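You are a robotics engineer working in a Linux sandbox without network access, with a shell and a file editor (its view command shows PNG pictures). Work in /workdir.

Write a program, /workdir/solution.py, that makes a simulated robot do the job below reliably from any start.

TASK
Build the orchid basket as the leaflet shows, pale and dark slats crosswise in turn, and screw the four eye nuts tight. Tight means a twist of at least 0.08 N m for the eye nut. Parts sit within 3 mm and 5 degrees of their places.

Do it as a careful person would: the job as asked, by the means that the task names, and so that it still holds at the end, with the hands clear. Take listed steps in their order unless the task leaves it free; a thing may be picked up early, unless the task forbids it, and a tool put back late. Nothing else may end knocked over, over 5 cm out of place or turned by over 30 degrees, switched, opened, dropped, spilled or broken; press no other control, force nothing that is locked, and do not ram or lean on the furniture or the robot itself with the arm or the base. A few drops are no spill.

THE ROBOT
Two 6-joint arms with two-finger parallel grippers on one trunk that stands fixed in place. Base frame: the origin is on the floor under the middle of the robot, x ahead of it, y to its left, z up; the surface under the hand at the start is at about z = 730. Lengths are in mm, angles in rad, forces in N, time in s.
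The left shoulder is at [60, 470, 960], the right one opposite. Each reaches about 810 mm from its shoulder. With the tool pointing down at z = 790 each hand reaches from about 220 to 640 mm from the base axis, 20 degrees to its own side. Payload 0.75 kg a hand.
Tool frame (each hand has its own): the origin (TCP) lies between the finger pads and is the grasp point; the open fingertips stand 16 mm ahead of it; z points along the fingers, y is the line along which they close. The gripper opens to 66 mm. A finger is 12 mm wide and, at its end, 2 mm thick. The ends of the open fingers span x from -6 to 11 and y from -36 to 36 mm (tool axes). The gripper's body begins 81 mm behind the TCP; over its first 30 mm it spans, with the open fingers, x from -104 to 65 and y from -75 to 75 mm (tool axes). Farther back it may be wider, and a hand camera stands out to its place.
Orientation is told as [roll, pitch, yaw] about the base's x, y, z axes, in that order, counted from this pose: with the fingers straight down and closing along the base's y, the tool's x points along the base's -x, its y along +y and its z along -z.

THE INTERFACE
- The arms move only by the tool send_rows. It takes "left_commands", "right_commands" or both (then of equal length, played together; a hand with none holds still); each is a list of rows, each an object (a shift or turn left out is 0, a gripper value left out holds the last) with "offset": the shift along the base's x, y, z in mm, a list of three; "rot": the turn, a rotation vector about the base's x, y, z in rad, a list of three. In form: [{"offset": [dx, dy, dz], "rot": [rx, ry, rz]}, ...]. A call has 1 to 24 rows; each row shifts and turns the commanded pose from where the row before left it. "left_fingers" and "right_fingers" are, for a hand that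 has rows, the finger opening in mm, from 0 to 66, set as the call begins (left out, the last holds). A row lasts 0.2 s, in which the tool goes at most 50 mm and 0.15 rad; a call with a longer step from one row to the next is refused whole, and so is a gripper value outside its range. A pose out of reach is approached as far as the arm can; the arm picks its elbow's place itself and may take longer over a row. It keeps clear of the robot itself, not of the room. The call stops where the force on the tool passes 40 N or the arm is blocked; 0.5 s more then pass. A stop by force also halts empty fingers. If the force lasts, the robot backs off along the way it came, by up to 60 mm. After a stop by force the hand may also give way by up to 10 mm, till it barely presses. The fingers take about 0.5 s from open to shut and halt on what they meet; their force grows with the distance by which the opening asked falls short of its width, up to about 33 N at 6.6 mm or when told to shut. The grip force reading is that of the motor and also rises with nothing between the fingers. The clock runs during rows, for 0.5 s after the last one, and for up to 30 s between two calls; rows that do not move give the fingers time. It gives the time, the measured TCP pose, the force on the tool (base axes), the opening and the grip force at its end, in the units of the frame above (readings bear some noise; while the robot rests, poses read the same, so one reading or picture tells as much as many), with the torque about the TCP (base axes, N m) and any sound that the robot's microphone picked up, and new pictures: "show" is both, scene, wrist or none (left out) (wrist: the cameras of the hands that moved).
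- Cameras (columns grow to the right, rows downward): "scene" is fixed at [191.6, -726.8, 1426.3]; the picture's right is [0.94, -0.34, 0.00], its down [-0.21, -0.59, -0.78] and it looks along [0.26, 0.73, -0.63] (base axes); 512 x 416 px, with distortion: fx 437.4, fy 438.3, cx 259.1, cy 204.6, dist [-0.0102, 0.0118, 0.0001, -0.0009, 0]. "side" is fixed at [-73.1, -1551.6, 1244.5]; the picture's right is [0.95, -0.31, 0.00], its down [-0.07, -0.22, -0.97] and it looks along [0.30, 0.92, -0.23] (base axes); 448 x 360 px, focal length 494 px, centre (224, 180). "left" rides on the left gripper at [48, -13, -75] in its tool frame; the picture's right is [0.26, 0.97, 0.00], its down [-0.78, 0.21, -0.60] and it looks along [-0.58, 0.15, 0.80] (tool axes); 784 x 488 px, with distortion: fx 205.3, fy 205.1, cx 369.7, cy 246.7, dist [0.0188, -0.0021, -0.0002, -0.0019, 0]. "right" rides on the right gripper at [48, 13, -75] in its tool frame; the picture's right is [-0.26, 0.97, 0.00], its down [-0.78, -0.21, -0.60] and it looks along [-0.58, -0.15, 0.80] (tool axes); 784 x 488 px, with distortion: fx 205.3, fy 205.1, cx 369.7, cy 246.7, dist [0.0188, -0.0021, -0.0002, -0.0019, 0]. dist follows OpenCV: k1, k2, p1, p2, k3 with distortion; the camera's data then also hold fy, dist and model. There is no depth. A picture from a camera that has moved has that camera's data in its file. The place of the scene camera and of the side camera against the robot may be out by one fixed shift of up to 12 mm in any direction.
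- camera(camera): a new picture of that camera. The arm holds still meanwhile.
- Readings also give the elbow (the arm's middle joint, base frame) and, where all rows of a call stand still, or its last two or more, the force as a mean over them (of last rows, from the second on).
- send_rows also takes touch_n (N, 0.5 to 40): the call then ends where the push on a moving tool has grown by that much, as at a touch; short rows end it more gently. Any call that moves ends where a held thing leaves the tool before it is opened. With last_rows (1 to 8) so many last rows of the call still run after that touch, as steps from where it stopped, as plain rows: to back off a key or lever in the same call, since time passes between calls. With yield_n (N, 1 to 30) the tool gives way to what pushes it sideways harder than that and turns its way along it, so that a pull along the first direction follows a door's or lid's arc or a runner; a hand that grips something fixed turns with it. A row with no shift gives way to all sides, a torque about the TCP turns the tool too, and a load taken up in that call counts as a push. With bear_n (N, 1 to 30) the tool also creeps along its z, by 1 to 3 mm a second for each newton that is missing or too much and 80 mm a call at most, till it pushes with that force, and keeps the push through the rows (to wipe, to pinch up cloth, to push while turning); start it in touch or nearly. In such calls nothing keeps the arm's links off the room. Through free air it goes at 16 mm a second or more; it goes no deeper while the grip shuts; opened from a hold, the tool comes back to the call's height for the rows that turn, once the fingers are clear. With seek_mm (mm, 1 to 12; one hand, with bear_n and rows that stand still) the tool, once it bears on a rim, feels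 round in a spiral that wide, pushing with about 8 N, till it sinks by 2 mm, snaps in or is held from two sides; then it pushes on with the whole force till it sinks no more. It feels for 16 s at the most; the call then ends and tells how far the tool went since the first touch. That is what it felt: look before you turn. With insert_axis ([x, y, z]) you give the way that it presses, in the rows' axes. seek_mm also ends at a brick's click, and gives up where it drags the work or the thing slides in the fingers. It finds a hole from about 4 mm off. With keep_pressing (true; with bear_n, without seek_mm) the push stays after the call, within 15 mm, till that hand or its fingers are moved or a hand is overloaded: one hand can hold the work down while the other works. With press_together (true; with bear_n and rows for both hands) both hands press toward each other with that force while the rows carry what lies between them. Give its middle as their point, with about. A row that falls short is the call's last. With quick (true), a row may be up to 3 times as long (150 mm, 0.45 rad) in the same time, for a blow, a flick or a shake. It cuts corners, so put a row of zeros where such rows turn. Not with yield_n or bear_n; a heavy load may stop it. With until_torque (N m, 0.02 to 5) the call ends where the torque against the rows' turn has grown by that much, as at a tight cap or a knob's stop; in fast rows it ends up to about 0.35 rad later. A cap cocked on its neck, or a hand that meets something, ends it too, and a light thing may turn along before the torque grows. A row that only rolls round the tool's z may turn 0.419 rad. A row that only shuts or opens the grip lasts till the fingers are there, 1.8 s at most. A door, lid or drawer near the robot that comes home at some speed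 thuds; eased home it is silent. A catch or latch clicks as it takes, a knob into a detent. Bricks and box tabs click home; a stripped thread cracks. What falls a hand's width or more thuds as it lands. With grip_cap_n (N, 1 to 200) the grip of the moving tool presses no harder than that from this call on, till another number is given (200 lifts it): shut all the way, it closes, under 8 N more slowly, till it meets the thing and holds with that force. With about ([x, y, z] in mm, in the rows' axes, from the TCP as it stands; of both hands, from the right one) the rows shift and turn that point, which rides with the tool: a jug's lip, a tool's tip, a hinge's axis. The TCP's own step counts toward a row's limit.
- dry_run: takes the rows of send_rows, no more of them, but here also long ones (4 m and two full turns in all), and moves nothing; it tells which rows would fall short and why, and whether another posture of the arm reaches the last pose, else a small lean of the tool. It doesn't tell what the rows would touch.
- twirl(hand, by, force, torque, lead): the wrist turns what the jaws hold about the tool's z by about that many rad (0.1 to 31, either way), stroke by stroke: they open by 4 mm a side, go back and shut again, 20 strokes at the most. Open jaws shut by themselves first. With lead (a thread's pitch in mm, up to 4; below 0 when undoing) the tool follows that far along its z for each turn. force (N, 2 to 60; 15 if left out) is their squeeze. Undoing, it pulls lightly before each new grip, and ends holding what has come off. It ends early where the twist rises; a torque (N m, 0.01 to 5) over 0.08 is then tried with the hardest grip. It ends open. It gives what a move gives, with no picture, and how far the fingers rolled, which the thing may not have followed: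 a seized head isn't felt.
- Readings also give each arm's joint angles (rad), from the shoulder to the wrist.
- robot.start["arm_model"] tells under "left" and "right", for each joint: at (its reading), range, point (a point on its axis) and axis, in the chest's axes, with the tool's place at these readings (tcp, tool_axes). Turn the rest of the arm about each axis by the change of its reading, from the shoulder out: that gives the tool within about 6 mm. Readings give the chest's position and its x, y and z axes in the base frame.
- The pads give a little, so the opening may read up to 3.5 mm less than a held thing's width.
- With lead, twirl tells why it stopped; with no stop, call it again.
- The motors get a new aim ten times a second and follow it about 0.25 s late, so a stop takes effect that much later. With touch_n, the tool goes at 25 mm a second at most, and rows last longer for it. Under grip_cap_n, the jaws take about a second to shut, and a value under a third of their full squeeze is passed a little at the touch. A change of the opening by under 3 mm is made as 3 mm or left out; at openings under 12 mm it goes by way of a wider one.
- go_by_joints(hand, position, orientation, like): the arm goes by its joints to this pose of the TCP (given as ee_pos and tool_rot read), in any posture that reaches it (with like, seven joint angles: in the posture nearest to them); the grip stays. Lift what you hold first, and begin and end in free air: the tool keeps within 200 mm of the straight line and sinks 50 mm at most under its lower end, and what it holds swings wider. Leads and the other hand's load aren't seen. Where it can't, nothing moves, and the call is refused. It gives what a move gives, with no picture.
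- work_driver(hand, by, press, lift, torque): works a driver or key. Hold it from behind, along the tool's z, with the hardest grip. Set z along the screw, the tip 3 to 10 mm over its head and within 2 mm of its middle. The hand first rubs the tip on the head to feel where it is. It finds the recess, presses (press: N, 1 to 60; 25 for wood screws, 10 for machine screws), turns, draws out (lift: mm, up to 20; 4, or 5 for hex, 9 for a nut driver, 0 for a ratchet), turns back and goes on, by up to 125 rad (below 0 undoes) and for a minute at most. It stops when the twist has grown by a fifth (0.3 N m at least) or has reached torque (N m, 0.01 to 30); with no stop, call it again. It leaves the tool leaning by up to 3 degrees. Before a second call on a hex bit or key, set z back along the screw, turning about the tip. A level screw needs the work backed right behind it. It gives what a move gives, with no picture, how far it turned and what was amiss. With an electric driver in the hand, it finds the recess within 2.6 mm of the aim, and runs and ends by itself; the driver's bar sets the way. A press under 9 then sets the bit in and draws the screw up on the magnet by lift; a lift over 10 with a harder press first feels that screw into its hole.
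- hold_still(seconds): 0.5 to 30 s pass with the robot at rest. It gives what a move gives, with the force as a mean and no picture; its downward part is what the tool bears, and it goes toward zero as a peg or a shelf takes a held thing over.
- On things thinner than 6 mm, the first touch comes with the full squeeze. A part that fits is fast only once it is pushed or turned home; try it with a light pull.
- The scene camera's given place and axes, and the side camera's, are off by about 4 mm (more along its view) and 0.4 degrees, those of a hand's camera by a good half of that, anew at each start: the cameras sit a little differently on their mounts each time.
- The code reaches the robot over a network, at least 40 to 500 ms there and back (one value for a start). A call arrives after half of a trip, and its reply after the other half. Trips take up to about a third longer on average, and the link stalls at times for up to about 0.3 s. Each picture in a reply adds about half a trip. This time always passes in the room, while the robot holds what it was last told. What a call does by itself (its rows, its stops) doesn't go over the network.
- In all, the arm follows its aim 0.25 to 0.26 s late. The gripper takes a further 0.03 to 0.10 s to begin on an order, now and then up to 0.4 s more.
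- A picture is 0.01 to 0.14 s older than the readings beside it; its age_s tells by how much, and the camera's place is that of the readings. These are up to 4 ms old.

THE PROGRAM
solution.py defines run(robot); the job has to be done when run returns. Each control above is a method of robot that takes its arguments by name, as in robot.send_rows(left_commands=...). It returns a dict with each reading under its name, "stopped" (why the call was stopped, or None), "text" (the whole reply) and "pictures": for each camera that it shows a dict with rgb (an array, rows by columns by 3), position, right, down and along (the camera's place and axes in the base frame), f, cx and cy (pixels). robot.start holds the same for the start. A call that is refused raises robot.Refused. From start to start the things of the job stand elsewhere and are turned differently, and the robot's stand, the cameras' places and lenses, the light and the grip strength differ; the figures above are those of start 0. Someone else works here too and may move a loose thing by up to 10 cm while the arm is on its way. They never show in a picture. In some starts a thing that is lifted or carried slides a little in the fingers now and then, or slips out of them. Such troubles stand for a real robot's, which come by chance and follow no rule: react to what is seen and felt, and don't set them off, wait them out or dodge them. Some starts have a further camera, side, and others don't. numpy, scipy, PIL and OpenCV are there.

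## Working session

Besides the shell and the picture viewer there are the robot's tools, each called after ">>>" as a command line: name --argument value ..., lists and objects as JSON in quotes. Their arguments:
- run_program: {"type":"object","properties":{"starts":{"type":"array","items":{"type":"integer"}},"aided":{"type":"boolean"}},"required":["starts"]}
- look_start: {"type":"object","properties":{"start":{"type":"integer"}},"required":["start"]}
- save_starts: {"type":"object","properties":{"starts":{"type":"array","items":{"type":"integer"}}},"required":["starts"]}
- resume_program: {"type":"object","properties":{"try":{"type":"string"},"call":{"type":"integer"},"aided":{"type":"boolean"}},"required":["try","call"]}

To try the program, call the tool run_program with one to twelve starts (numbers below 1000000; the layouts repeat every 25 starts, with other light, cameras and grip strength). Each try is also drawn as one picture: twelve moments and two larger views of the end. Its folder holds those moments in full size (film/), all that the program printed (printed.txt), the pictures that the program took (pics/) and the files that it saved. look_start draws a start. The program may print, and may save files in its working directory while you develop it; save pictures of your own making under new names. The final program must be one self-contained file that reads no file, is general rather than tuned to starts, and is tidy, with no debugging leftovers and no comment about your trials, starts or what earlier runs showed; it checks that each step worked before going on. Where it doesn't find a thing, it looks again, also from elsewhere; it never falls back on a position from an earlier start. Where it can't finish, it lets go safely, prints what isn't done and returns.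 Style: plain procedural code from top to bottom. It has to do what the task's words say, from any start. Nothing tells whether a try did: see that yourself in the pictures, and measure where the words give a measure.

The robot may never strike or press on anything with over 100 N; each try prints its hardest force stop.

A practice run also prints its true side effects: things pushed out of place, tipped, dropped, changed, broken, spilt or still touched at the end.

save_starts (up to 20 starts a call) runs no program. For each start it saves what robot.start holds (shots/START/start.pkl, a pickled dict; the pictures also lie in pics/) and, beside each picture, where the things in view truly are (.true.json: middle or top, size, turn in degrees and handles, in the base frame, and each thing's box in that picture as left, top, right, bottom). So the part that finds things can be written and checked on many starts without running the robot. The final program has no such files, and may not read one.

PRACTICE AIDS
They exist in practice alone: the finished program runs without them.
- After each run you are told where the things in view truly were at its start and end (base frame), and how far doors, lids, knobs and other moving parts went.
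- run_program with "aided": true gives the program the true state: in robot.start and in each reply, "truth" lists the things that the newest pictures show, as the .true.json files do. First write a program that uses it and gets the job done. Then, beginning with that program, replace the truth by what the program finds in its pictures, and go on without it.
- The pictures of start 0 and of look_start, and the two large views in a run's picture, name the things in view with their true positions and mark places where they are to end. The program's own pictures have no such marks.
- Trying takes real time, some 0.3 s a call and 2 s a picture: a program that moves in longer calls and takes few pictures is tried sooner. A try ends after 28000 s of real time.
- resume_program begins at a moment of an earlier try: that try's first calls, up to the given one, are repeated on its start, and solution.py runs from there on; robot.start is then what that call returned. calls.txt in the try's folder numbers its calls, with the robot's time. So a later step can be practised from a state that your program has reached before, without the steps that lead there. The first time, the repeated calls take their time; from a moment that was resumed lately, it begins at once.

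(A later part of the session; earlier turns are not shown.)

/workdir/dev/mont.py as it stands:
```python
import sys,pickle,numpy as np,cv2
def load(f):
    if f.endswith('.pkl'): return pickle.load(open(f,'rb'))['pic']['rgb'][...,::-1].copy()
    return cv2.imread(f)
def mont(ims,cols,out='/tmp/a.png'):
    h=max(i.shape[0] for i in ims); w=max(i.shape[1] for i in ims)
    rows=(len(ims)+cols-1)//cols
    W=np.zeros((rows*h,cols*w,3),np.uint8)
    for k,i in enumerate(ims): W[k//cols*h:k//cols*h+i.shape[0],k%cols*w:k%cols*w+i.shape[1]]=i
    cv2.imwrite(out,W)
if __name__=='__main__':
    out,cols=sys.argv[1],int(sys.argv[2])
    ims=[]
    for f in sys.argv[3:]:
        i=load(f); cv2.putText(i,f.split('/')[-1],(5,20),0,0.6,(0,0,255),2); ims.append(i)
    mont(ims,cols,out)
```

```bash
cd /workdir; sed -n '940,970p;1020,1052p;1130,1145p' runs/029_start62/log.txt | cut -c1-220
```

```text
  settle [ 0.03  0.71 -1.69] [ 0.13  1.96 -0.75  4.69 -3.12 -0.67]
down [-0.82 -2.38 -0.86  4.38  3.8  -7.62] (array([-12.7,   3.2,  11. ]), array([ 0.09,  0.05, -0.01]), 26.7, 31.1)
  go left [564.6  250.31 820.71] [-0.13  0.85  1.33 -1.02  1.19  2.07] [-0.44 -0.3  -0.75]
[v154 call 657 t=1095 cpu=52]
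sight nut [562.93 246.12 739.31] [-4.05  0.65  0.31 12.56  0.58 45.74] 0.83
== pick left nut [562.93 246.12 739.31] lean 0.0 [ 0.  0. 18.]
  go left [562.94 245.9  807.31] [-0.43  0.88  1.01  0.06  1.3  -0.73] [ 3.01 -2.43  8.22]
[v155 call 659 t=1106 cpu=52]
sight nut [562.28 245.4  738.96] [ -0.68  -0.7   -0.35 -11.24  -0.26  18.69] 0.91
  settle [ 0.02 -0.77 -0.09] [-1.44 -0.49  1.43  0.43 -3.28 -0.35]
[v156 call 662 t=1109 cpu=53]
sight nut [561.78 244.92 738.97] [-0.53 -0.44  0.02 -2.4   0.32 -0.52] 0.91
closed [-0.86 -0.14 -0.48] [ 1.33 -0.07  2.16 -3.74  1.1   3.91] (array([ 4.7, -1.3,  7.5]), array([-0.01,  0.23,  0.04]), 15.7, 30.7)
  go left [561.78 244.94 806.97] [-0.43  0.88  1.03  0.05  1.29 -0.75] [-0.85 -0.94 -0.79]
== start nut 3
  go left [446.03 259.48 899.93] [-0.51  0.37  1.6   0.05  1.22 -2.59] [ 1.45 -0.69  2.16]
[v157 call 667 t=1120 cpu=53]
(array([11.8, -5.8, -1.2]), array([ 0.2 ,  0.18, -0.07]), 5.1, 31.2)
TROUBLE a part has slipped out 667
  go left [447.99 258.36 922.33] [-0.51  0.35  1.56  0.05  1.28 -2.58] [0.24 0.2  1.69]
  go left [561.78 244.94 806.97] [-0.43  0.88  1.03  0.05  1.29 -0.75] [1.9  0.42 4.26]
  settle [ 3.38 -0.92 11.19] [  1.71 -18.17  -4.16  -2.4    5.33   3.2 ]
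  settle [ 2.97 -2.18 11.18] [ -1.8  -18.24  -3.93   1.12   4.56  -3.68]
TROUBLE the hand is held off its place 675
  go left [564.8  241.94 802.99] [-0.43  0.88  1.03  0.05  1.26 -0.75] [-0.86  0.7   0.19]
  go left [561.78 244.94 806.97] [-0.43  0.88  1.03  0.05  1.29 -0.75] [-0.25 -0.32  1.63]
  settle [ 3.31 -2.85 10.04] [ -3.24 -14.59  -7.18   3.3    3.45  -5.99]
  settle [ 2.74 -2.37  9.23] [ -0.11 -15.05  -3.25  -5.37   1.45   3.33]
TROUBLE the hand is held off its place 682
  go left [564.63 242.36 801.06] [-0.43  0.88  1.03  0.04  1.26 -0.74] [-1.95  1.08 -1.19]
  go left [561.78 244.94 806.97] [-0.43  0.88  1.03  0.05  1.29 -0.75] [-0.31 -0.23 -0.92]
== pick left nut [559.74 251.45 739.02] lean 0.0 [ 0.  0. 18.]
  go left [559.78 251.31 807.02] [-0.42  0.86  1.06  0.06  1.28 -1.04] [ 2.38 -0.53  5.79]
[v172 call 725 t=1267 cpu=75]
sight nut [559.9  251.61 738.96] [ 0.21  0.09 -0.06 -6.73  0.39 52.95] 0.9
  settle [ -3.99   2.25 -13.77] [ 1.38 22.62  5.09 -1.6  -7.22 -1.89]
  settle [-0.33  0.09 -1.92] [-1.48  4.11 -1.27  4.26 -0.24  3.32]
[v173 call 730 t=1272 cpu=75]
sight nut [559.39 251.36 739.  ] [-0.57 -0.01  0.04 -3.29  1.   -7.26] 0.91
closed [-0.29  0.59 -1.36] [ 0.5  -0.4   2.57 -3.26 -4.27  2.28] (array([-3.2,  2.3,  4.8]), array([-0.11, -0.19, -0.01]), 15.7, 30.6)
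  go left [559.39 251.4  807.  ] [-0.42  0.86  1.07  0.05  1.27 -1.08] [-1.57 -1.24 -0.18]
== start nut 3
  go left [446.26 258.97 899.64] [-0.51  0.38  1.6   0.05  1.22 -2.59] [ 1.1  -0.38  2.47]
[v174 call 735 t=1282 cpu=76]
held nut [  0.17  -0.3    0.03 -43.99  35.5  -54.27] 0.89 (array([11.6, -6.3, -1. ]), array([0.07, 0.26, 0.02]), 15.7, 30.8)
sight base [374.99 315.79 737.87] [-0.14 -0.55 -1.13 -1.45  0.81 -0.56] 0.73
nut gap [-4.59  9.99 28.79] [-0.06  0.02  1.  ]
  settle [-0.23 -0.34 -2.89] [-2.25  5.78  0.91  3.   -4.01 -1.12]
  settle [ 0.54 -0.39 -0.55] [-0.65  3.44 -3.74  1.44  1.5  -5.64]
  settle [ 0.39  0.82 -0.81] [ 3.74  1.59  0.25 -3.99 -0.94  2.75]
  settle [ 0.35 -0.22 -0.23] [-0.34  2.85 -3.9   0.52  2.87  3.13]
lag 2.5303914101225473 [ 2.6 -1.4 13.7]
[v175 call 745 t=1291 cpu=76]
held nut [ -0.26  -0.35   0.05 -43.44  56.93 -64.04] 0.9 (array([ 2.6, -1.4, 13.7]), array([0.07, 0.34, 0.05]), 15.7, 30.7)
sight base [374.63 315.52 738.28] [ 0.25 -0.38  0.4   0.92  0.39 -6.69] 0.72
nut gap [ 1.12 -0.01 -1.89] [-0.06  0.04  1.  ]
[v176 call 747 t=1297 cpu=76]
  go left [453.27 248.41 880.29] [-0.52  0.43  1.57  0.05  1.18  2.69] [-3.81  0.6  -7.3 ]
[v177 call 749 t=1300 cpu=76]
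pull [-3.81  0.6   1.7 ] [-0.09 -0.46 -0.03] (array([-4.5,  2.1, -7.3]), array([-0.14, -0.29, -0.04]), 15.7, 30.9)
  go left [451.26 248.24 924.15] [-0.52  0.38  1.51  0.05  1.31  2.7 ] [-1.93 -0.31 -0.3 ]
== tighten 3
  go left [451.26 248.24 924.15] [-0.52  0.38  1.51  0.05  1.31 -0.44] [ 1.04 -1.05  7.27]
[v178 call 754 t=1313 cpu=76]
 turn 43.49 (array([ 1.6, -0.9,  3.7]), array([0.  , 0.06, 0.05]), 10.0, 0.9) True
[v190 call 848 t=1470 cpu=86]
sight base [366.35 314.94 738.45] [ 0.1   0.06  0.14  0.   -0.14 -1.93] 0.84
nut on 3 [-0.13 -0.36 -6.06] [-0.01 -0.01  1.  ] 0.3 0.87 turned 43.5
straddle [  1.76   1.33   4.85 -11.94   6.64 116.58]
  settle [ 0.26 -0.33 -0.2 ] [-0.43  5.27 -7.76  0.37  9.05 -3.01]
 turn 44.49 (array([ 2.8, -2.3,  4.3]), array([0.11, 0.27, 0.06]), 10.3, 0.9) True
[v191 call 855 t=1480 cpu=86]
sight base [366.78 314.33 738.54] [ 0.54  0.52  0.09 -0.42 -0.05 -0.41] 0.75
nut on 3 [ 0.5  -0.04 -5.27] [ 0.01 -0.01  1.  ] -0.6 0.85 turned 44.5
straddle [ -1.71   0.99   1.81   0.28  -8.94 118.91]
  settle [ 0.57  0.48 -0.08] [ 4.15  0.87 -1.21 -5.93  0.6  42.41]
  settle [-22.18  14.03  -3.6 ] [-18.84  -0.17  19.49  39.83  -9.11 -56.89]
TROUBLE the hand is held off its place 859
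  go left [405.23 246.18 921.24] [-0.6   0.34  1.59  0.09  1.39  3.17] [-16.9   12.6    5.08]
  go left [270. 440. 980.] [-0.16 -0.45  2.28  0.05  1.37 -0.09] [-18.85   3.62   3.92]
```

```bash
cd /workdir; sed -n '645,662p;700,711p;800,816p;1000,1008p;1045,1062p' runs/029_start58/log.txt | cut -c1-220
```

```text
[v105 call 458 t=703 cpu=39]
  fits [0.88 0.97]
held pale [-0.    0.37  0.41  1.4   2.67  2.46] 0.88 (array([ 1.7, -1. ,  4.3]), array([ 0.2 ,  0.23, -0.02]), 14.8, 28.5)
sight base [367.74 363.74 739.18] [-0.22 -0.28 -0.01  0.24 -0.39  2.24] 0.69
gaps [0.15 0.04 0.15 0.18] [-9.63 -9.91]
  go left [342.65 290.6  828.11] [-0.58  0.2   2.16  0.03  0.76 -0.62] [ 0.88 -1.   -0.47]
lowered 1.0 [-0.84 -1.02  0.47 -5.6   5.63 -0.64] (array([1.7, 0.4, 5.3]), array([0.1 , 0.2 , 0.06]), 14.8, 27.4)
  go left [343.52 289.61 877.65] [-0.58  0.1   2.09  0.03  0.94 -0.63] [ 0.82 -0.89  2.31]
[v106 call 461 t=708 cpu=39]
seated [ 0.72 -1.02  0.67  0.71 -1.    0.31] 0.88
plan work dark [ 520.65 -118.75] [440.07  16.24]
== pick left dark [ 520.65 -118.75  746.  ] lean -0.55 [-65.35   6.53  12.54]
  go left [ 455.35 -111.85  808.54] [-1.06  1.07  0.81  0.47  0.62  1.66] [-1.14 -1.35  1.93]
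[v107 call 463 t=719 cpu=41]
  fits [1.   0.   0.96 0.   1.   0.   0.75 0.   1.   0.   0.7  0.   1.   0.  ]
sight dark [ 520.68 -118.78  745.72] [ 0.03 -0.03 -0.28 -0.14 -0.03  0.83] 0.0
TROUBLE a part is not where it was 463
  go left [ 455.   -113.5   852.65] [-1.06  1.01  0.8   0.45  0.68  1.71] [-1.24  0.5  -3.01]
nut [ 317.7  -283.54  749.37] [-0.6  -0.77 -0.23] 0.9 0.4005012
nut [309.82 172.5  749.59] [ 0.94  0.26 -0.24] 0.87 0.40536436
nut [ 319.42 -174.93  749.32] [ 0.96 -0.14 -0.23] 0.86 0.4100667
nut [388.98 205.28 749.38] [ 0.71  0.66 -0.23] 0.88 0.3874306
plan work dark [ 520.27 -118.74] [440.07  16.24]
== pick left dark [ 520.27 -118.74  746.  ] lean -0.55 [-65.35   6.53  12.54]
  go left [ 454.96 -111.82  808.54] [-1.06  1.07  0.81  0.48  0.62  1.66] [-2.92  1.64 -2.33]
[v122 call 491 t=831 cpu=60]
  fits [1.   0.   1.   0.   1.   0.   0.74 0.   0.96 0.   0.64 0.   0.98 0.  ]
sight dark [ 520.33 -118.79  745.51] [ 0.06 -0.06 -0.49 -0.13 -0.05  0.75] 0.0
TROUBLE a part is not where it was 491
  go left [ 452.61 -110.18  847.3 ] [-1.06  1.    0.81  0.44  0.69  1.71] [-1.05  1.96 -2.72]
  fits [0.9  0.88]
held dark [ -0.1    0.7    0.99   2.09 -12.83   4.12] 0.9 (array([0.3, 0.6, 5.1]), array([ 0.08,  0.23, -0.01]), 14.8, 28.4)
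sight base [369.12 362.57 738.96] [-0.22 -0.03 -0.75 -0.37  0.35  1.17] 0.76
gaps [-0.22 -0.87 -0.22 -0.6 ] [-9.19 -8.95]
  go left [295.66 387.14 841.41] [-0.36 -0.05  2.45  0.05  0.73  1.15] [ 0.05  0.02 -1.5 ]
lowered 1.0 [-0.    0.06  1.5   2.54  0.41 -1.14] (array([ 1.8,  0.6, 13.5]), array([0.07, 0.25, 0.07]), 14.8, 28.2)
  go left [295.71 387.16 889.9 ] [-0.36 -0.18  2.38  0.04  0.94  1.16] [-0.38 -0.69  2.97]
[v145 call 555 t=996 cpu=81]
seated [ 0.21 -0.17  0.86  0.2   0.17 -0.32] 0.64
plan work dark [ 520.53 -118.77] [440.07  16.24]
== pick left dark [ 520.53 -118.77  746.  ] lean -0.55 [-65.35   6.53  12.54]
  go left [ 455.22 -111.84  808.54] [-1.06  1.07  0.81  0.47  0.62  1.66] [-1.2  -0.7   1.75]
[v146 call 557 t=1004 cpu=82]
  fits [1.   0.   1.   0.   1.   0.   0.74 0.   1.   0.   0.7  0.   1.   0.  ]
sight dark [ 520.2  -119.11  745.73] [-0.32 -0.34 -0.27 -0.11 -0.02  1.58] 0.0
TROUBLE a part is not where it was 557
  go left [ 454.1  -112.85  851.08] [-1.06  1.01  0.8   0.43  0.69  1.72] [-0.62  0.5  -1.02]
nut [389.07 205.26 749.15] [ 0.71  0.66 -0.24] 0.85 0.37875214
plan work dark [ 520.36 -118.71] [440.07  16.24]
== pick left dark [ 520.36 -118.71  746.  ] lean -0.55 [-65.35   6.53  12.54]
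  go left [ 455.06 -111.78  808.54] [-1.06  1.07  0.81  0.48  0.62  1.66] [-1.79  3.72  0.48]
[v206 call 669 t=1450 cpu=159]
  fits [1.   0.   1.   0.   1.   0.   1.   0.   0.96 0.   0.64 0.   0.98 0.  ]
sight dark [ 519.97 -119.07  745.6 ] [-0.39 -0.37 -0.4  -0.12 -0.04  0.12] 0.0
TROUBLE a part is not where it was 669
  go left [ 453.12 -108.8   850.51] [-1.06  0.99  0.83  0.44  0.68  1.71] [-0.13  1.23 -0.53]
nut [ 317.72 -283.55  749.33] [-0.6  -0.76 -0.23] 0.9 0.40122727
nut [309.73 172.51 749.59] [ 0.94  0.26 -0.24] 0.86 0.40949816
nut [ 319.4  -175.    749.32] [ 0.96 -0.14 -0.23] 0.87 0.40998137
nut [388.9  205.6  749.52] [ 0.71  0.66 -0.23] 0.88 0.38703123
plan work dark [ 520.29 -118.65] [440.07  16.24]
== pick left dark [ 520.29 -118.65  746.  ] lean -0.55 [-65.35   6.53  12.54]
  go left [ 454.98 -111.74  808.54] [-1.06  1.07  0.81  0.48  0.62  1.66] [-0.95  4.48 -0.32]
[v221 call 697 t=1562 cpu=179]
  fits [0.98 0.8 ]
sight dark [ 520.16 -118.82  745.62] [-0.13 -0.17 -0.38 -0.14 -0.04  0.69] 0.98
  settle [-0.98 -2.81  9.08] [ -4.96 -14.57   4.17  12.28   0.26 -17.2 ]
  settle [ 0.43 -0.27  1.14] [ 0.45  0.31 -4.91 -4.13  4.38  7.65]
[v222 call 702 t=1566 cpu=179]
  fits [1. 1.]
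sight dark [ 520.03 -119.39  745.42] [-0.12 -0.57 -0.2  -0.02 -0.08  0.66] 1.0
closed [-0.53  0.24  2.33] [ 1.69  1.93 -2.39 -1.8   2.33  5.13] (array([-5.7, 12.3,  9.8]), array([0.27, 0.03, 0.08]), 16.4, 27.5)
  go left [ 454.72 -112.57  807.95] [-1.06  1.08  0.8   0.48  0.62  1.66] [-0.43  2.4  -5.74]
== put [440.07  16.24 746.  ] -0.01
```

```bash
cd /workdir; sed -n '100,119p;170,207p;225,271p' runs/029_start61/log.txt | cut -c1-220 | grep -v "^\[v"
```

```text
  go left [531.04 397.51 806.22] [-0.14  0.62  1.53  0.    1.02 -0.21] [ 0.23 -1.19 -0.15]
== put [575.51 396.58 746.  ] -0.01
  go left [578.51 396.56 807.  ] [-0.13  0.76  1.25  0.    1.15 -0.2 ] [0.22 2.36 2.31]
  fits [1. 1.]
held pale [ 0.75  0.43  0.73  0.18 -6.86  0.43] 1.0 (array([-14.9,   2.1,   0.4]), array([-0.02, -0.25,  0.03]), 14.7, 32.9)
  settle [ 0.84 -0.04  1.26] [-0.67 -0.47 -3.88  2.38  2.87  2.3 ]
down [ 0.39 -0.43 -0.47 -1.63 -0.74  2.11] (array([ 1. , -0.3,  3.9]), array([-0.02,  0.39,  0.04]), 14.7, 32.7)
  go left [578.12 396.14 806.83] [-0.13  0.76  1.26  0.    1.15 -0.2 ] [ 0.19 -1.34 -0.19]
  fits [0.99 1.  ]
sight pale [575.71 396.35 745.31] [ 0.2  -0.24 -0.69  0.44  0.12 -3.52] 0.99
plan work dark [527.13 352.56] [575.13 352.3 ]
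== pick left dark [527.13 352.56 746.  ] lean 0 [ 3. -0. 11.]
  go left [530.13 352.54 807.  ] [-0.24  0.64  1.49  0.    1.04 -0.31] [ 1.37 -0.14  1.31]
  fits [0.36 0.   0.38 0.   0.36 0.   0.4  0.   0.36 0.   0.39 0.   0.36 0.  ]
sight dark [511.54 354.47 746.07] [-15.61   1.82   0.07  -0.04  -0.02  -3.31] 0.0
TROUBLE a part is not where it was 53
  go left [532.1  352.12 849.03] [-0.24  0.57  1.46 -0.    1.13 -0.3 ] [0.59 0.4  1.49]
nut [371.45 215.54 749.32] [-0.92 -0.33 -0.23] 0.85 0.37241808
nut [ 371.31 -112.09  749.49] [-0.62  0.75 -0.23] 0.76 0.39845583
nut [394.33 369.34 749.27] [ 0.53 -0.81 -0.23] 0.86 0.35159475
site [376.34 416.  ] 3
plan work pale [528.14 484.94] [576.14 484.5 ]
plan work dark [552.56 369.45] [579.83 351.37]
plan work nut [394.33 369.34] [387.16 268.91]
plan work pale [528.14 484.94] [576.14 484.5 ]
== pick left pale [528.14 484.94 746.  ] lean 0 [ 3.  0. 11.]
  go left [531.14 484.92 807.  ] [ 0.04  0.6   1.56  0.    1.01 -0.03] [ 1.05  2.73 -0.15]
  fits [0.98 1.  ]
sight pale [527.75 485.37 745.86] [-0.4   0.42 -0.14 -0.13  0.17  1.73] 0.98
  settle [-0.26  0.4   0.28] [ 1.24 -1.04  0.82 -1.07  0.62 -0.86]
  fits [1. 1.]
sight pale [528.24 485.29 745.39] [ 0.5  -0.07 -0.47  0.39 -0.14  0.39] 1.0
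closed [-1.83 -0.07 -0.71] [ 1.64  0.27  1.6  -0.35  4.55 -2.34] (array([-1.8,  0.7,  5.5]), array([-0.04,  0.27,  0.  ]), 14.7, 33.3)
  go left [531.24 485.27 806.39] [ 0.04  0.6   1.56  0.    1.01 -0.03] [ 0.54 -0.66 -0.88]
== put [576.14 484.5  746.  ] -0.01
  go left [579.14 484.48 807.  ] [ 0.04  0.75  1.28  0.    1.14 -0.03] [0.24 0.64 1.08]
  fits [0.95 1.  ]
held pale [  1.38   0.56  -0.1    1.05 -15.36  -6.44] 0.95 (array([-13.9,  -0.6,   0.8]), array([ 0.05, -0.26,  0.04]), 14.7, 33.2)
  settle [0.16 0.3  0.82] [ 0.16 -0.36 -2.49  1.1   3.48  0.2 ]
down [-0.   -0.1  -0.76 -0.94  0.71  0.59] (array([2.3, 1.1, 3.6]), array([-0.02,  0.27, -0.01]), 14.7, 33.4)
  go left [579.14 484.37 807.15] [ 0.04  0.75  1.28  0.    1.14 -0.03] [-0.45 -0.53  0.4 ]
  fits [1. 1.]
sight pale [577.36 484.7  745.38] [ 1.22  0.21 -0.62  0.4   0.08 -7.52] 1.0
plan work dark [552.56 369.45] [579.83 351.37]
== pick left dark [552.56 369.45 746.  ] lean 0 [-3.   -1.76 11.64]
  go left [549.55 367.72 807.64] [-0.26  0.71  1.36  0.16  1.14  2.74] [ 1.76 -0.98  3.05]
  fits [0.5  1.   0.5  0.69 0.5  0.66 0.5  0.69 0.52 0.56 0.3  0.   0.35 0.  ]
sight dark [552.55 369.37 745.76] [-0.01 -0.08 -0.24 -0.01 -0.3   0.79] 0.5
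TROUBLE a part is not where it was 93
  go left [552.09 366.49 851.31] [-0.26  0.64  1.32  0.15  1.24  2.76] [ 0.51 -0.6  -0.32]
  go left [400.  60. 960.] [-0.87  0.52  1.16 -0.    1.34 -0.05] [ 0.61 -2.7   2.09]
  go left [480. 170. 960.] [-0.65  0.37  1.43  0.12  1.09 -0.47] [ 0.77 -2.07 -1.27]
  go left [400. 260. 970.] [-0.5   0.13  1.71 -0.1   1.29  1.15] [-0.06 -2.72  2.71]
  go left [420. 330. 920.] [-0.21  0.18  1.85 -0.33  1.17 -1.45] [ 1.56 -3.52 -0.95]
  go left [490. 400. 930.] [-0.2   0.18  1.81  0.12  0.95 -0.54] [ 1.76 -2.46 -0.81]
  go left [330. 420. 960.] [-0.17 -0.23  2.17  0.    1.23 -0.25] [ 0.21 -2.78  1.33]
  go left [270. 440. 980.] [-0.13 -0.47  2.3   0.    1.33 -0.21] [ 0.25 -3.86  3.31]
basket [495.43  75.69 739.02] [ 0. -0.  1.] 0.93993993993994
seated [ 1.18  0.53 -7.33  0.86  0.03  2.31] 0.11
pale [526.19 220.7  745.88] -0.01 [-0. -0.  1.] [1.93]
pale [577.49 483.89 745.86] 3.13 [-0. -0.  1.] [1.75]
pale [576.27 440.56 745.75] -0.01 [0. 0. 1.] [1.84]
pale [575.87 396.01 745.69] -0.01 [0. 0. 1.] [1.87]
pale [366.16  32.48 746.13] 1.63 [-0. -0.  1.] [1.83]
pale [ 524.54 -113.66  746.13] -0.01 [0. 0. 1.] [1.69]
pale [ 523.62 -245.88  746.  ] -0.01 [-0.  0.  1.] [1.87]
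pale [ 524.35 -157.8   746.16] -0.01 [ 0. -0.  1.] [1.77]
pale [ 523.43 -289.76  745.99] -0.01 [-0. -0.  1.] [1.79]
pale [ 499.87 -207.73  745.93] 3.12 [-0. -0.  1.] [1.73]
dark [ 523.16 -334.01  745.73] -0.01 [-0.  0.  1.] [1.97]
dark [552.5  369.2  745.88] -0.01 [-0.  0.  1.] [1.63]
dark [550.51 261.57 745.63] 3.08 [ 0. -0.  1.] [1.95]
dark [526.7  308.71 745.79] -0.01 [-0.  0.  1.] [1.76]
dark [302.77 138.09 745.98] 1.81 [-0.  0.  1.] [1.86]
dark [524.91 -69.83 745.79] -0.01 [ 0. -0.  1.] [1.73]
nut [ 338.77 -153.8   749.28] [ 0.92  0.32 -0.24] 0.67 0.4150723
nut [371.48 215.49 749.08] [-0.92 -0.33 -0.22] 0.88 0.3707494
nut [ 371.39 -112.13  749.51] [-0.63  0.74 -0.23] 0.75 0.39076868
nut [394.1  369.39 749.13] [ 0.53 -0.81 -0.23] 0.83 0.340033
site [376.34 416.  ] 2
plan work dark [552.5 369.2] [579.83 351.37]
plan work nut [394.1  369.39] [387.16 268.91]
plan work dark [552.5 369.2] [579.83 351.37]
== pick left dark [552.5 369.2 746. ] lean 0 [-3.   -1.76 11.64]
  go left [549.48 367.47 807.64] [-0.26  0.71  1.36  0.16  1.14  2.74] [ 2.92 -4.21  3.08]
  fits [0.5  1.   0.5  1.   0.5  1.   0.5  1.   0.48 0.62 0.25 0.   0.34 0.  ]
sight dark [552.62 369.48 745.98] [ 0.12  0.28 -0.02 -0.   -0.2   2.54] 0.5
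TROUBLE a part is not where it was 121
  go left [552.47 362.87 850.42] [-0.26  0.65  1.32  0.16  1.24  2.76] [ 0.   -0.75  1.68]
```

```bash
cd /workdir; for s in 53 54 55 56 57 59 60 63; do echo "=== $s"; grep -n -B4 -E "TROUBLE|STOP|MISS|SOUND|REPLAN" runs/029_start$s/log.txt | cut -c1-200 | head -60; done
```

```text
=== 53
764-  go left [337.42 -36.96 806.44] [-1.07  1.    0.79  0.02  1.36 -0.27] [-1.12  2.96 -1.26]
765-[v126 call 544 t=955 cpu=47]
766-  fits [0. 0. 0. 0. 0. 0. 0. 0. 0. 0. 0. 0. 0. 0.]
767-sight dark [356.51 -56.04 746.  ] [-0.    0.    0.57 -0.39 -0.49  0.  ] 0.0
768:TROUBLE a part is not where it was 544
=== 54
846-sight pale [315.97 -67.97 744.78] [-0.05 -0.04 -0.18 -0.31  0.16 -0.36] 1.0
847-closed [-0.79  0.9  -0.94] [ 1.   -1.61  2.35  0.93 10.13 -0.47] (array([-8.2, 17.1,  3.3]), array([-0.32, -0.06, -0.02]), 14.8, 33.0)
848-  go left [315.8  -40.97 805.78] [-1.1   0.96  0.88  0.02  1.32  0.5 ] [-0.41 -1.54  1.01]
849-== slat 14
850:STOP 593 stopped in row 5 (left hand): the held thing left the tool; the commanded pose is now the measured one
851:TROUBLE a move was stopped 593
=== 55
1154-  settle [ 0.15 -1.05  4.  ] [-1.65 -8.44  5.63  3.26 -3.74 -6.54]
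1155-  settle [-0.27 -0.27  0.75] [ 0.54 -1.03 -1.19 -7.17  3.79 13.09]
1156-[v201 call 872 t=1409 cpu=66]
1157-sight nut [647.08 152.79 749.26] [-0.16 -0.02 -0.12  1.19 -2.22  0.24] 0.87
1158:REPLAN
--
1165- [  0.     0.     0.     1.  ]] [[  0.85  -0.12   0.52 655.06]
1166- [ -0.1   -0.99  -0.06 140.25]
1167- [  0.52  -0.    -0.85 803.71]
1168- [  0.     0.     0.     1.  ]]
1169:TROUBLE there is no clear way 873
--
1276-[v230 call 953 t=1640 cpu=96]
1277-held nut [ -1.92  -1.03   0.03  46.86 -30.39   6.51] 0.86 (array([11.1, -1.9, -1.8]), array([ 0.08,  0.24, -0.09]), 16.0, 20.8)
1278-sight base [389.67 359.8  738.33] [ 0.96 -0.22 -0.67 -2.56 -4.18  3.72] 0.72
1279-nut gap [-9.14  9.13 26.52] [-0.06 -0.    1.  ]
1280:TROUBLE a nut has slid in the fingers 953
=== 56
74-[v016 call 31 t=122 cpu=27]
75-  fits [0.94 1.  ]
76-sight pale [504.69 219.93 745.03] [ 0.72 -0.24 -0.7   0.27  0.03  0.24] 0.94
77-closed [ 0.43 -0.49  0.31] [-0.52  0.5   0.2   2.5  -1.49 -1.24] (array([ 0.8, -0.4,  7.6]), array([ 0.2 ,  0.26, -0.02]), 14.8, 32.9)
78:STOP 34 stopped in row 5 (left hand): the held thing left the tool; the commanded pose is now the measured one
79:TROUBLE a move was stopped 34
--
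731-sight pale [404.97  -1.88 745.6 ] [-0.23 -0.04  0.06  0.06 -0.16 -0.29] 0.92
732-closed [-0.79 -0.34 -0.48] [ 0.8  -0.15  0.39 -2.55 -5.83  5.34] (array([ 5. , -4.4,  7.6]), array([ 0.19,  0.41, -0.01]), 14.8, 32.5)
733-  go left [377.97  -1.94 806.59] [-0.97  0.95  0.87 -0.02  1.32 -0.99] [ 0.19 -0.81  4.08]
734-== slat 11
735:STOP 487 stopped in row 13 (left hand): the held thing left the tool; the commanded pose is now the measured one
736:TROUBLE a move was stopped 487
--
1057-  go left [339.13  61.87 824.26] [-0.64  0.79  1.44 -0.99  1.3   0.61] [1.43 1.75 1.37]
1058-[v185 call 717 t=1378 cpu=90]
1059-  fits [0.44 0.66 0.43 0.69 0.46 0.69 0.43 0.66 0.44 0.66 0.25 0.34 0.17 0.2 ]
1060-sight pale [332.55  23.18 746.41] [ 1.86 -1.22  0.41 -0.04  0.13 77.97] 0.46
1061:TROUBLE a part is not where it was 717
--
1184-sight base [317.42 277.24 738.02] [ -1.65   2.27  -0.48   0.9    2.65 -29.74] 0.79
1185-nut on 3 [ 0.8   0.09 -2.15] [0.01 0.01 1.  ] -0.62 0.91 turned 5.3
1186-straddle [  -4.07   -0.74  -47.02    7.72  -22.23 -376.25]
1187-  settle [-0.25  0.24  0.07] [ 0.71 -2.74  4.09 -1.59 -4.2   0.62]
1188:STOP 813 stopped in row 2 (left hand): the held thing left the tool; the commanded pose is now the measured one
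--
1744-  settle [ 0.08 -0.07 -0.16] [-1.15  1.21 -1.46  2.49  2.12 -2.77]
1745-[v340 call 1341 t=2436 cpu=155]
1746-sight nut [ 262.18 -276.52  749.39] [ 0.47  0.02 -0.1  -2.29 -6.44  0.95] 0.82
1747-closed [-0.75  1.04  4.3 ] [ 0.19 -1.06 -4.31 -0.54  0.59 -4.16] (array([-4.1, -2.5, 25.7]), array([-0.5 ,  0.34, -0.02]), 27.0, 32.6)
1748:STOP 1344 stopped in row 5 (right hand): the held thing left the tool; the commanded pose is now the measured one
1749:TROUBLE a move was stopped 1344
=== 57
481-[v084 call 310 t=590 cpu=37]
482-  fits [0.98 1.  ]
483-sight dark [564.64 317.17 745.18] [-0.02  0.31 -0.37  0.46 -0.21 -0.06] 0.98
484-closed [-1.33 -0.01 -0.14] [ 0.4  -0.19  1.22 -2.49 -4.24 -0.52] (array([ 3.2, -0.7,  6.7]), array([-0.05,  0.38,  0.01]), 15.0, 20.9)
485:STOP 313 stopped in row 5 (left hand): the held thing left the tool; the commanded pose is now the measured one
486:TROUBLE a move was stopped 313
--
719-  go left [507.27 -55.03 808.54] [-0.89  1.02  0.92  0.27  0.55  1.93] [-1.93 -2.27  3.03]
720-[v127 call 473 t=947 cpu=62]
721-  fits [0.   0.   0.   0.   0.2  0.16 0.   0.   0.26 0.16 0.   0.   0.   0.  ]
722-sight dark [525.59 -69.95 745.81] [  7.93  -8.45  -0.19   0.02   0.05 -10.13] 0.0
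723:TROUBLE a part is not where it was 473
=== 59
322-  go left [263.52  56.78 807.  ] [-1.11  0.59  1.59  0.01  0.97  0.42] [-0.28 -1.53  0.37]
323-[v059 call 202 t=428 cpu=36]
324-  fits [0. 0. 0. 0. 0. 0. 0. 0. 0. 0. 0. 0. 0. 0.]
325-sight dark [263.53  29.78 746.  ] [0. 0. 0. 0. 0. 0.] 0.0
326:TROUBLE a part is not where it was 202
--
721-  go left [ 437.06 -108.4   809.39] [-0.99  1.09  0.7   0.02  0.8   2.03] [-1.38 -2.92  3.85]
722-[v126 call 482 t=973 cpu=64]
723-  fits [1.   0.   0.85 0.   1.   0.   0.7  0.   1.   0.   0.69 0.   1.   0.  ]
724-sight dark [ 470.96 -114.83  745.63] [ 0.04  0.64 -0.37 -0.23  0.03  1.61] 0.0
725:TROUBLE a part is not where it was 482
=== 60
=== 63
139-  go left [530.15 217.37 807.  ] [-0.47  0.8   1.18 -0.05  1.2  -0.47] [ 0.66 -0.86  1.78]
140-[v027 call 70 t=180 cpu=29]
141-  fits [0. 0. 0. 0. 0. 0. 0. 0. 0. 0. 0. 0. 0. 0.]
142-sight dark [527.15 217.37 746.  ] [0. 0. 0. 0. 0. 0.] 0.0
143:TROUBLE a part is not where it was 70
--
783-[v134 call 503 t=981 cpu=68]
784-  fits [0.9 1. ]
785-sight pale [384.78 -19.28 746.18] [-0.06  0.39  0.44  0.16 -0.37  0.79] 0.9
786-closed [-0.48  0.2  -0.01] [ 0.54 -0.    0.91 -3.53  2.78 -2.83] (array([-9.3, 15.9,  4.8]), array([-0.31,  0.05,  0.01]), 14.9, 31.0)
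787:STOP 506 stopped in row 5 (left hand): the held thing left the tool; the commanded pose is now the measured one
788:TROUBLE a move was stopped 506
--
1015-sight pale [386.14 -19.61 746.01] [-0.05  0.02 -0.05  0.12 -0.17  0.99] 0.92
1016-closed [ 0.41 -0.23 -0.52] [-0.36 -0.06  0.92  0.51 -2.22 -2.11] (array([0.7, 0.7, 6.5]), array([ 0.17,  0.07, -0.05]), 14.9, 30.5)
1017-  go left [359.14 -19.47 807.  ] [-1.    0.96  0.86 -0.05  1.35 -1.  ] [ 0.31 -0.38  1.13]
1018-== slat 14
1019:STOP 668 stopped in row 18 (left hand): the held thing left the tool; the commanded pose is now the measured one
1020:TROUBLE a move was stopped 668
--
1163-  go left [532.37 403.83 824.04] [-0.43  0.88  1.26  0.76  1.57 -0.68] [ 0.21 -1.42  0.98]
1164-[v208 call 769 t=1565 cpu=120]
1165-  fits [0.43 0.38 0.4  0.44 0.43 0.38 0.4  0.44 0.42 0.25 0.4  0.44 0.45 0.31]
1166-sight pale [560.64 440.76 745.76] [-4.87 -4.   -0.24 -0.07  0.11  3.29] 0.4
1167:TROUBLE a part is not where it was 769
--
1466-  settle [0.34 0.16 0.74] [-2.2  -7.01  4.87  4.26 -8.15 -3.31]
1467-[v279 call 1029 t=2045 cpu=159]
1468-sight nut [386.58 388.07 749.37] [ 0.35  0.02 -0.17  0.19 -5.56  1.78] 0.86
1469-closed [-2.57 -3.26 -1.03] [ 2.14  1.88  0.97 -7.15  0.6  -2.05] (array([-7.3,  0.3,  9.8]), array([-0.06,  0.02,  0.02]), 26.2, 30.9)
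1470:STOP 1032 stopped in row 5 (left hand): the held thing left the tool; the commanded pose is now the measured one
1471:TROUBLE a move was stopped 1032
```

```bash
cd /workdir; cat dev/show.py dev/env.py; grep -n "call 93 \|call 53 " runs/029_start61/log.txt
```

```text
# python3 dev/show.py RUN n n n ... : montage of kept views with the model drawn in
exec(open('/workdir/dev/env.py').read())
args=sys.argv[2:]; crop=None; plain='plain' in args; cols=2
for a in args:
    if ',' in a: crop=list(map(int,a.split(',')))
    if a.startswith('c'): cols=int(a[1:])
ims=[]
for n in [a for a in args if a.isdigit()]:
    v=newview('/workdir/runs/%s/v%03d.pkl'%(sys.argv[1],int(n)),True); k=2 if crop else 1
    im=draw(v,() if plain else basket()+loose_slats(),(),() if plain else [t.pose for t in W.things if t.kind=='nut'],k) if W.base is not None else bgr(v)
    if crop: im=im[2*crop[1]:2*crop[3],2*crop[0]:2*crop[2]].copy()
    cv2.putText(im,n,(5,20),0,0.6,(0,0,255),2); ims.append(im)
cv2.imwrite('/tmp/a.png',np.vstack([np.hstack((ims+[ims[0]*0]*5)[i:i+cols]) for i in range(0,len(ims),cols)]))
import glob,pickle,json,time,sys,os
for _f in sorted(glob.glob('/workdir/src/p*.py')): exec(compile(open(_f).read(),_f,'exec'))
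np.set_printoptions(precision=2,suppress=True,linewidth=200)
sys.path.insert(0,'/workdir/dev')
from mont import mont
def reset():
    W.errors={h:np.zeros(15) for h in HANDS}; W.cast={h:(0,0) for h in HANDS}; W.base=None; W.turns={}
reset()
def oldview(f):
    d=pickle.load(open(f,"rb")); W.reply=d['st']; return make_view(d['h'],d['pic'],read_joints(d['h']))
def bgr(v): return np.clip(v.image[...,::-1],0,255).astype(np.uint8).copy()
def newview(f,cal=False):
    d=pickle.load(open(f,"rb")); W.reply=d['st']; d['pic']['rgb']=cv2.imdecode(d['pic']['rgb'],1)
    if cal: W.errors=d['errors']
    for k,v in d.get('state',{}).items(): setattr(W,k,v)
    v=make_view(d['h'],d['pic'],read_joints(d['h'])); v.st=d['st']; return v
def surveyviews(run,n=14):
    reset(); 
    if os.path.exists(run+'/err.pkl'): W.errors=pickle.load(open(run+'/err.pkl','rb'))
    else: W.errors=pickle.load(open(sorted(glob.glob(run+'/v*.pkl'))[n],'rb'))['errors']
    return [newview(f) for f in sorted(glob.glob(run+'/v*.pkl'))[:n]]
def draw(v,blocks=(),others=(),nuts=(),k=2):
    im=cv2.resize(bgr(v),None,fx=k,fy=k,interpolation=cv2.INTER_CUBIC)
    f=lambda p:(int((p[0]+.5)*k),int((p[1]+.5)*k))
    if blocks:
        e=visible_edges(v,list(blocks),list(others))
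        if len(e.points):
            q,o,th,off=seek_edges(v,e,np.eye(4),2)
            for p,t,d in zip(project(v,e.points),th,off): cv2.circle(im,f(p),1,(0,255,0) if t and abs(d)<.5 else (0,255,255) if t and abs(d)<1 else (0,0,255),-1)
    for T in nuts:
        b=nut_beads()
        for p in project(v,apply(T,b[:,:3])): cv2.circle(im,f(p),1,(255,0,0),-1)
    return im
def survey_at(run,last,n=14):
    vs=[newview('/workdir/runs/%s/v%03d.pkl'%(run,k),True) for k in range(last-n+1,last+1)]
    return vs
def topimage(vs,z):
    pts=map_points(z,1); tot=0; wt=1e-6
    for v in vs:
        px=project(v,pts); w=(sample(v.free,px)>0.99)*np.exp(-8*slant(v,pts)**2)
        tot=tot+sample(v.image,px)*w[...,None]; wt=wt+w
    return np.clip(tot/wt[...,None],0,255).astype(np.uint8)[...,::-1].copy()
115:[v023 call 53 t=152 cpu=28]
203:[v042 call 93 t=279 cpu=45]
```

```bash
cd /workdir; python3 dev/show.py 029_start61 23 42; cp /tmp/a.png /tmp/a1.png; python3 dev/show.py 029_start56 185 c1; cp /tmp/a.png /tmp/a2.png; python3 dev/show.py 029_start63 208 c1; cp /tmp/a.png /tmp/a3.png;  python3 dev/show.py 029_start58 107 c1; cp /tmp/a.png /tmp/a4.png; python3 dev/show.py 029_start57 127 c1; python3 -c "
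import cv2,numpy as np
a=[cv2.imread('/tmp/a%s.png'%k) for k in ('1','2','3','4','')]
cv2.imwrite('/tmp/b.png',np.vstack([a[0],np.hstack(a[1:3]),np.hstack(a[3:5])]))"
```

```text
(no output)
```

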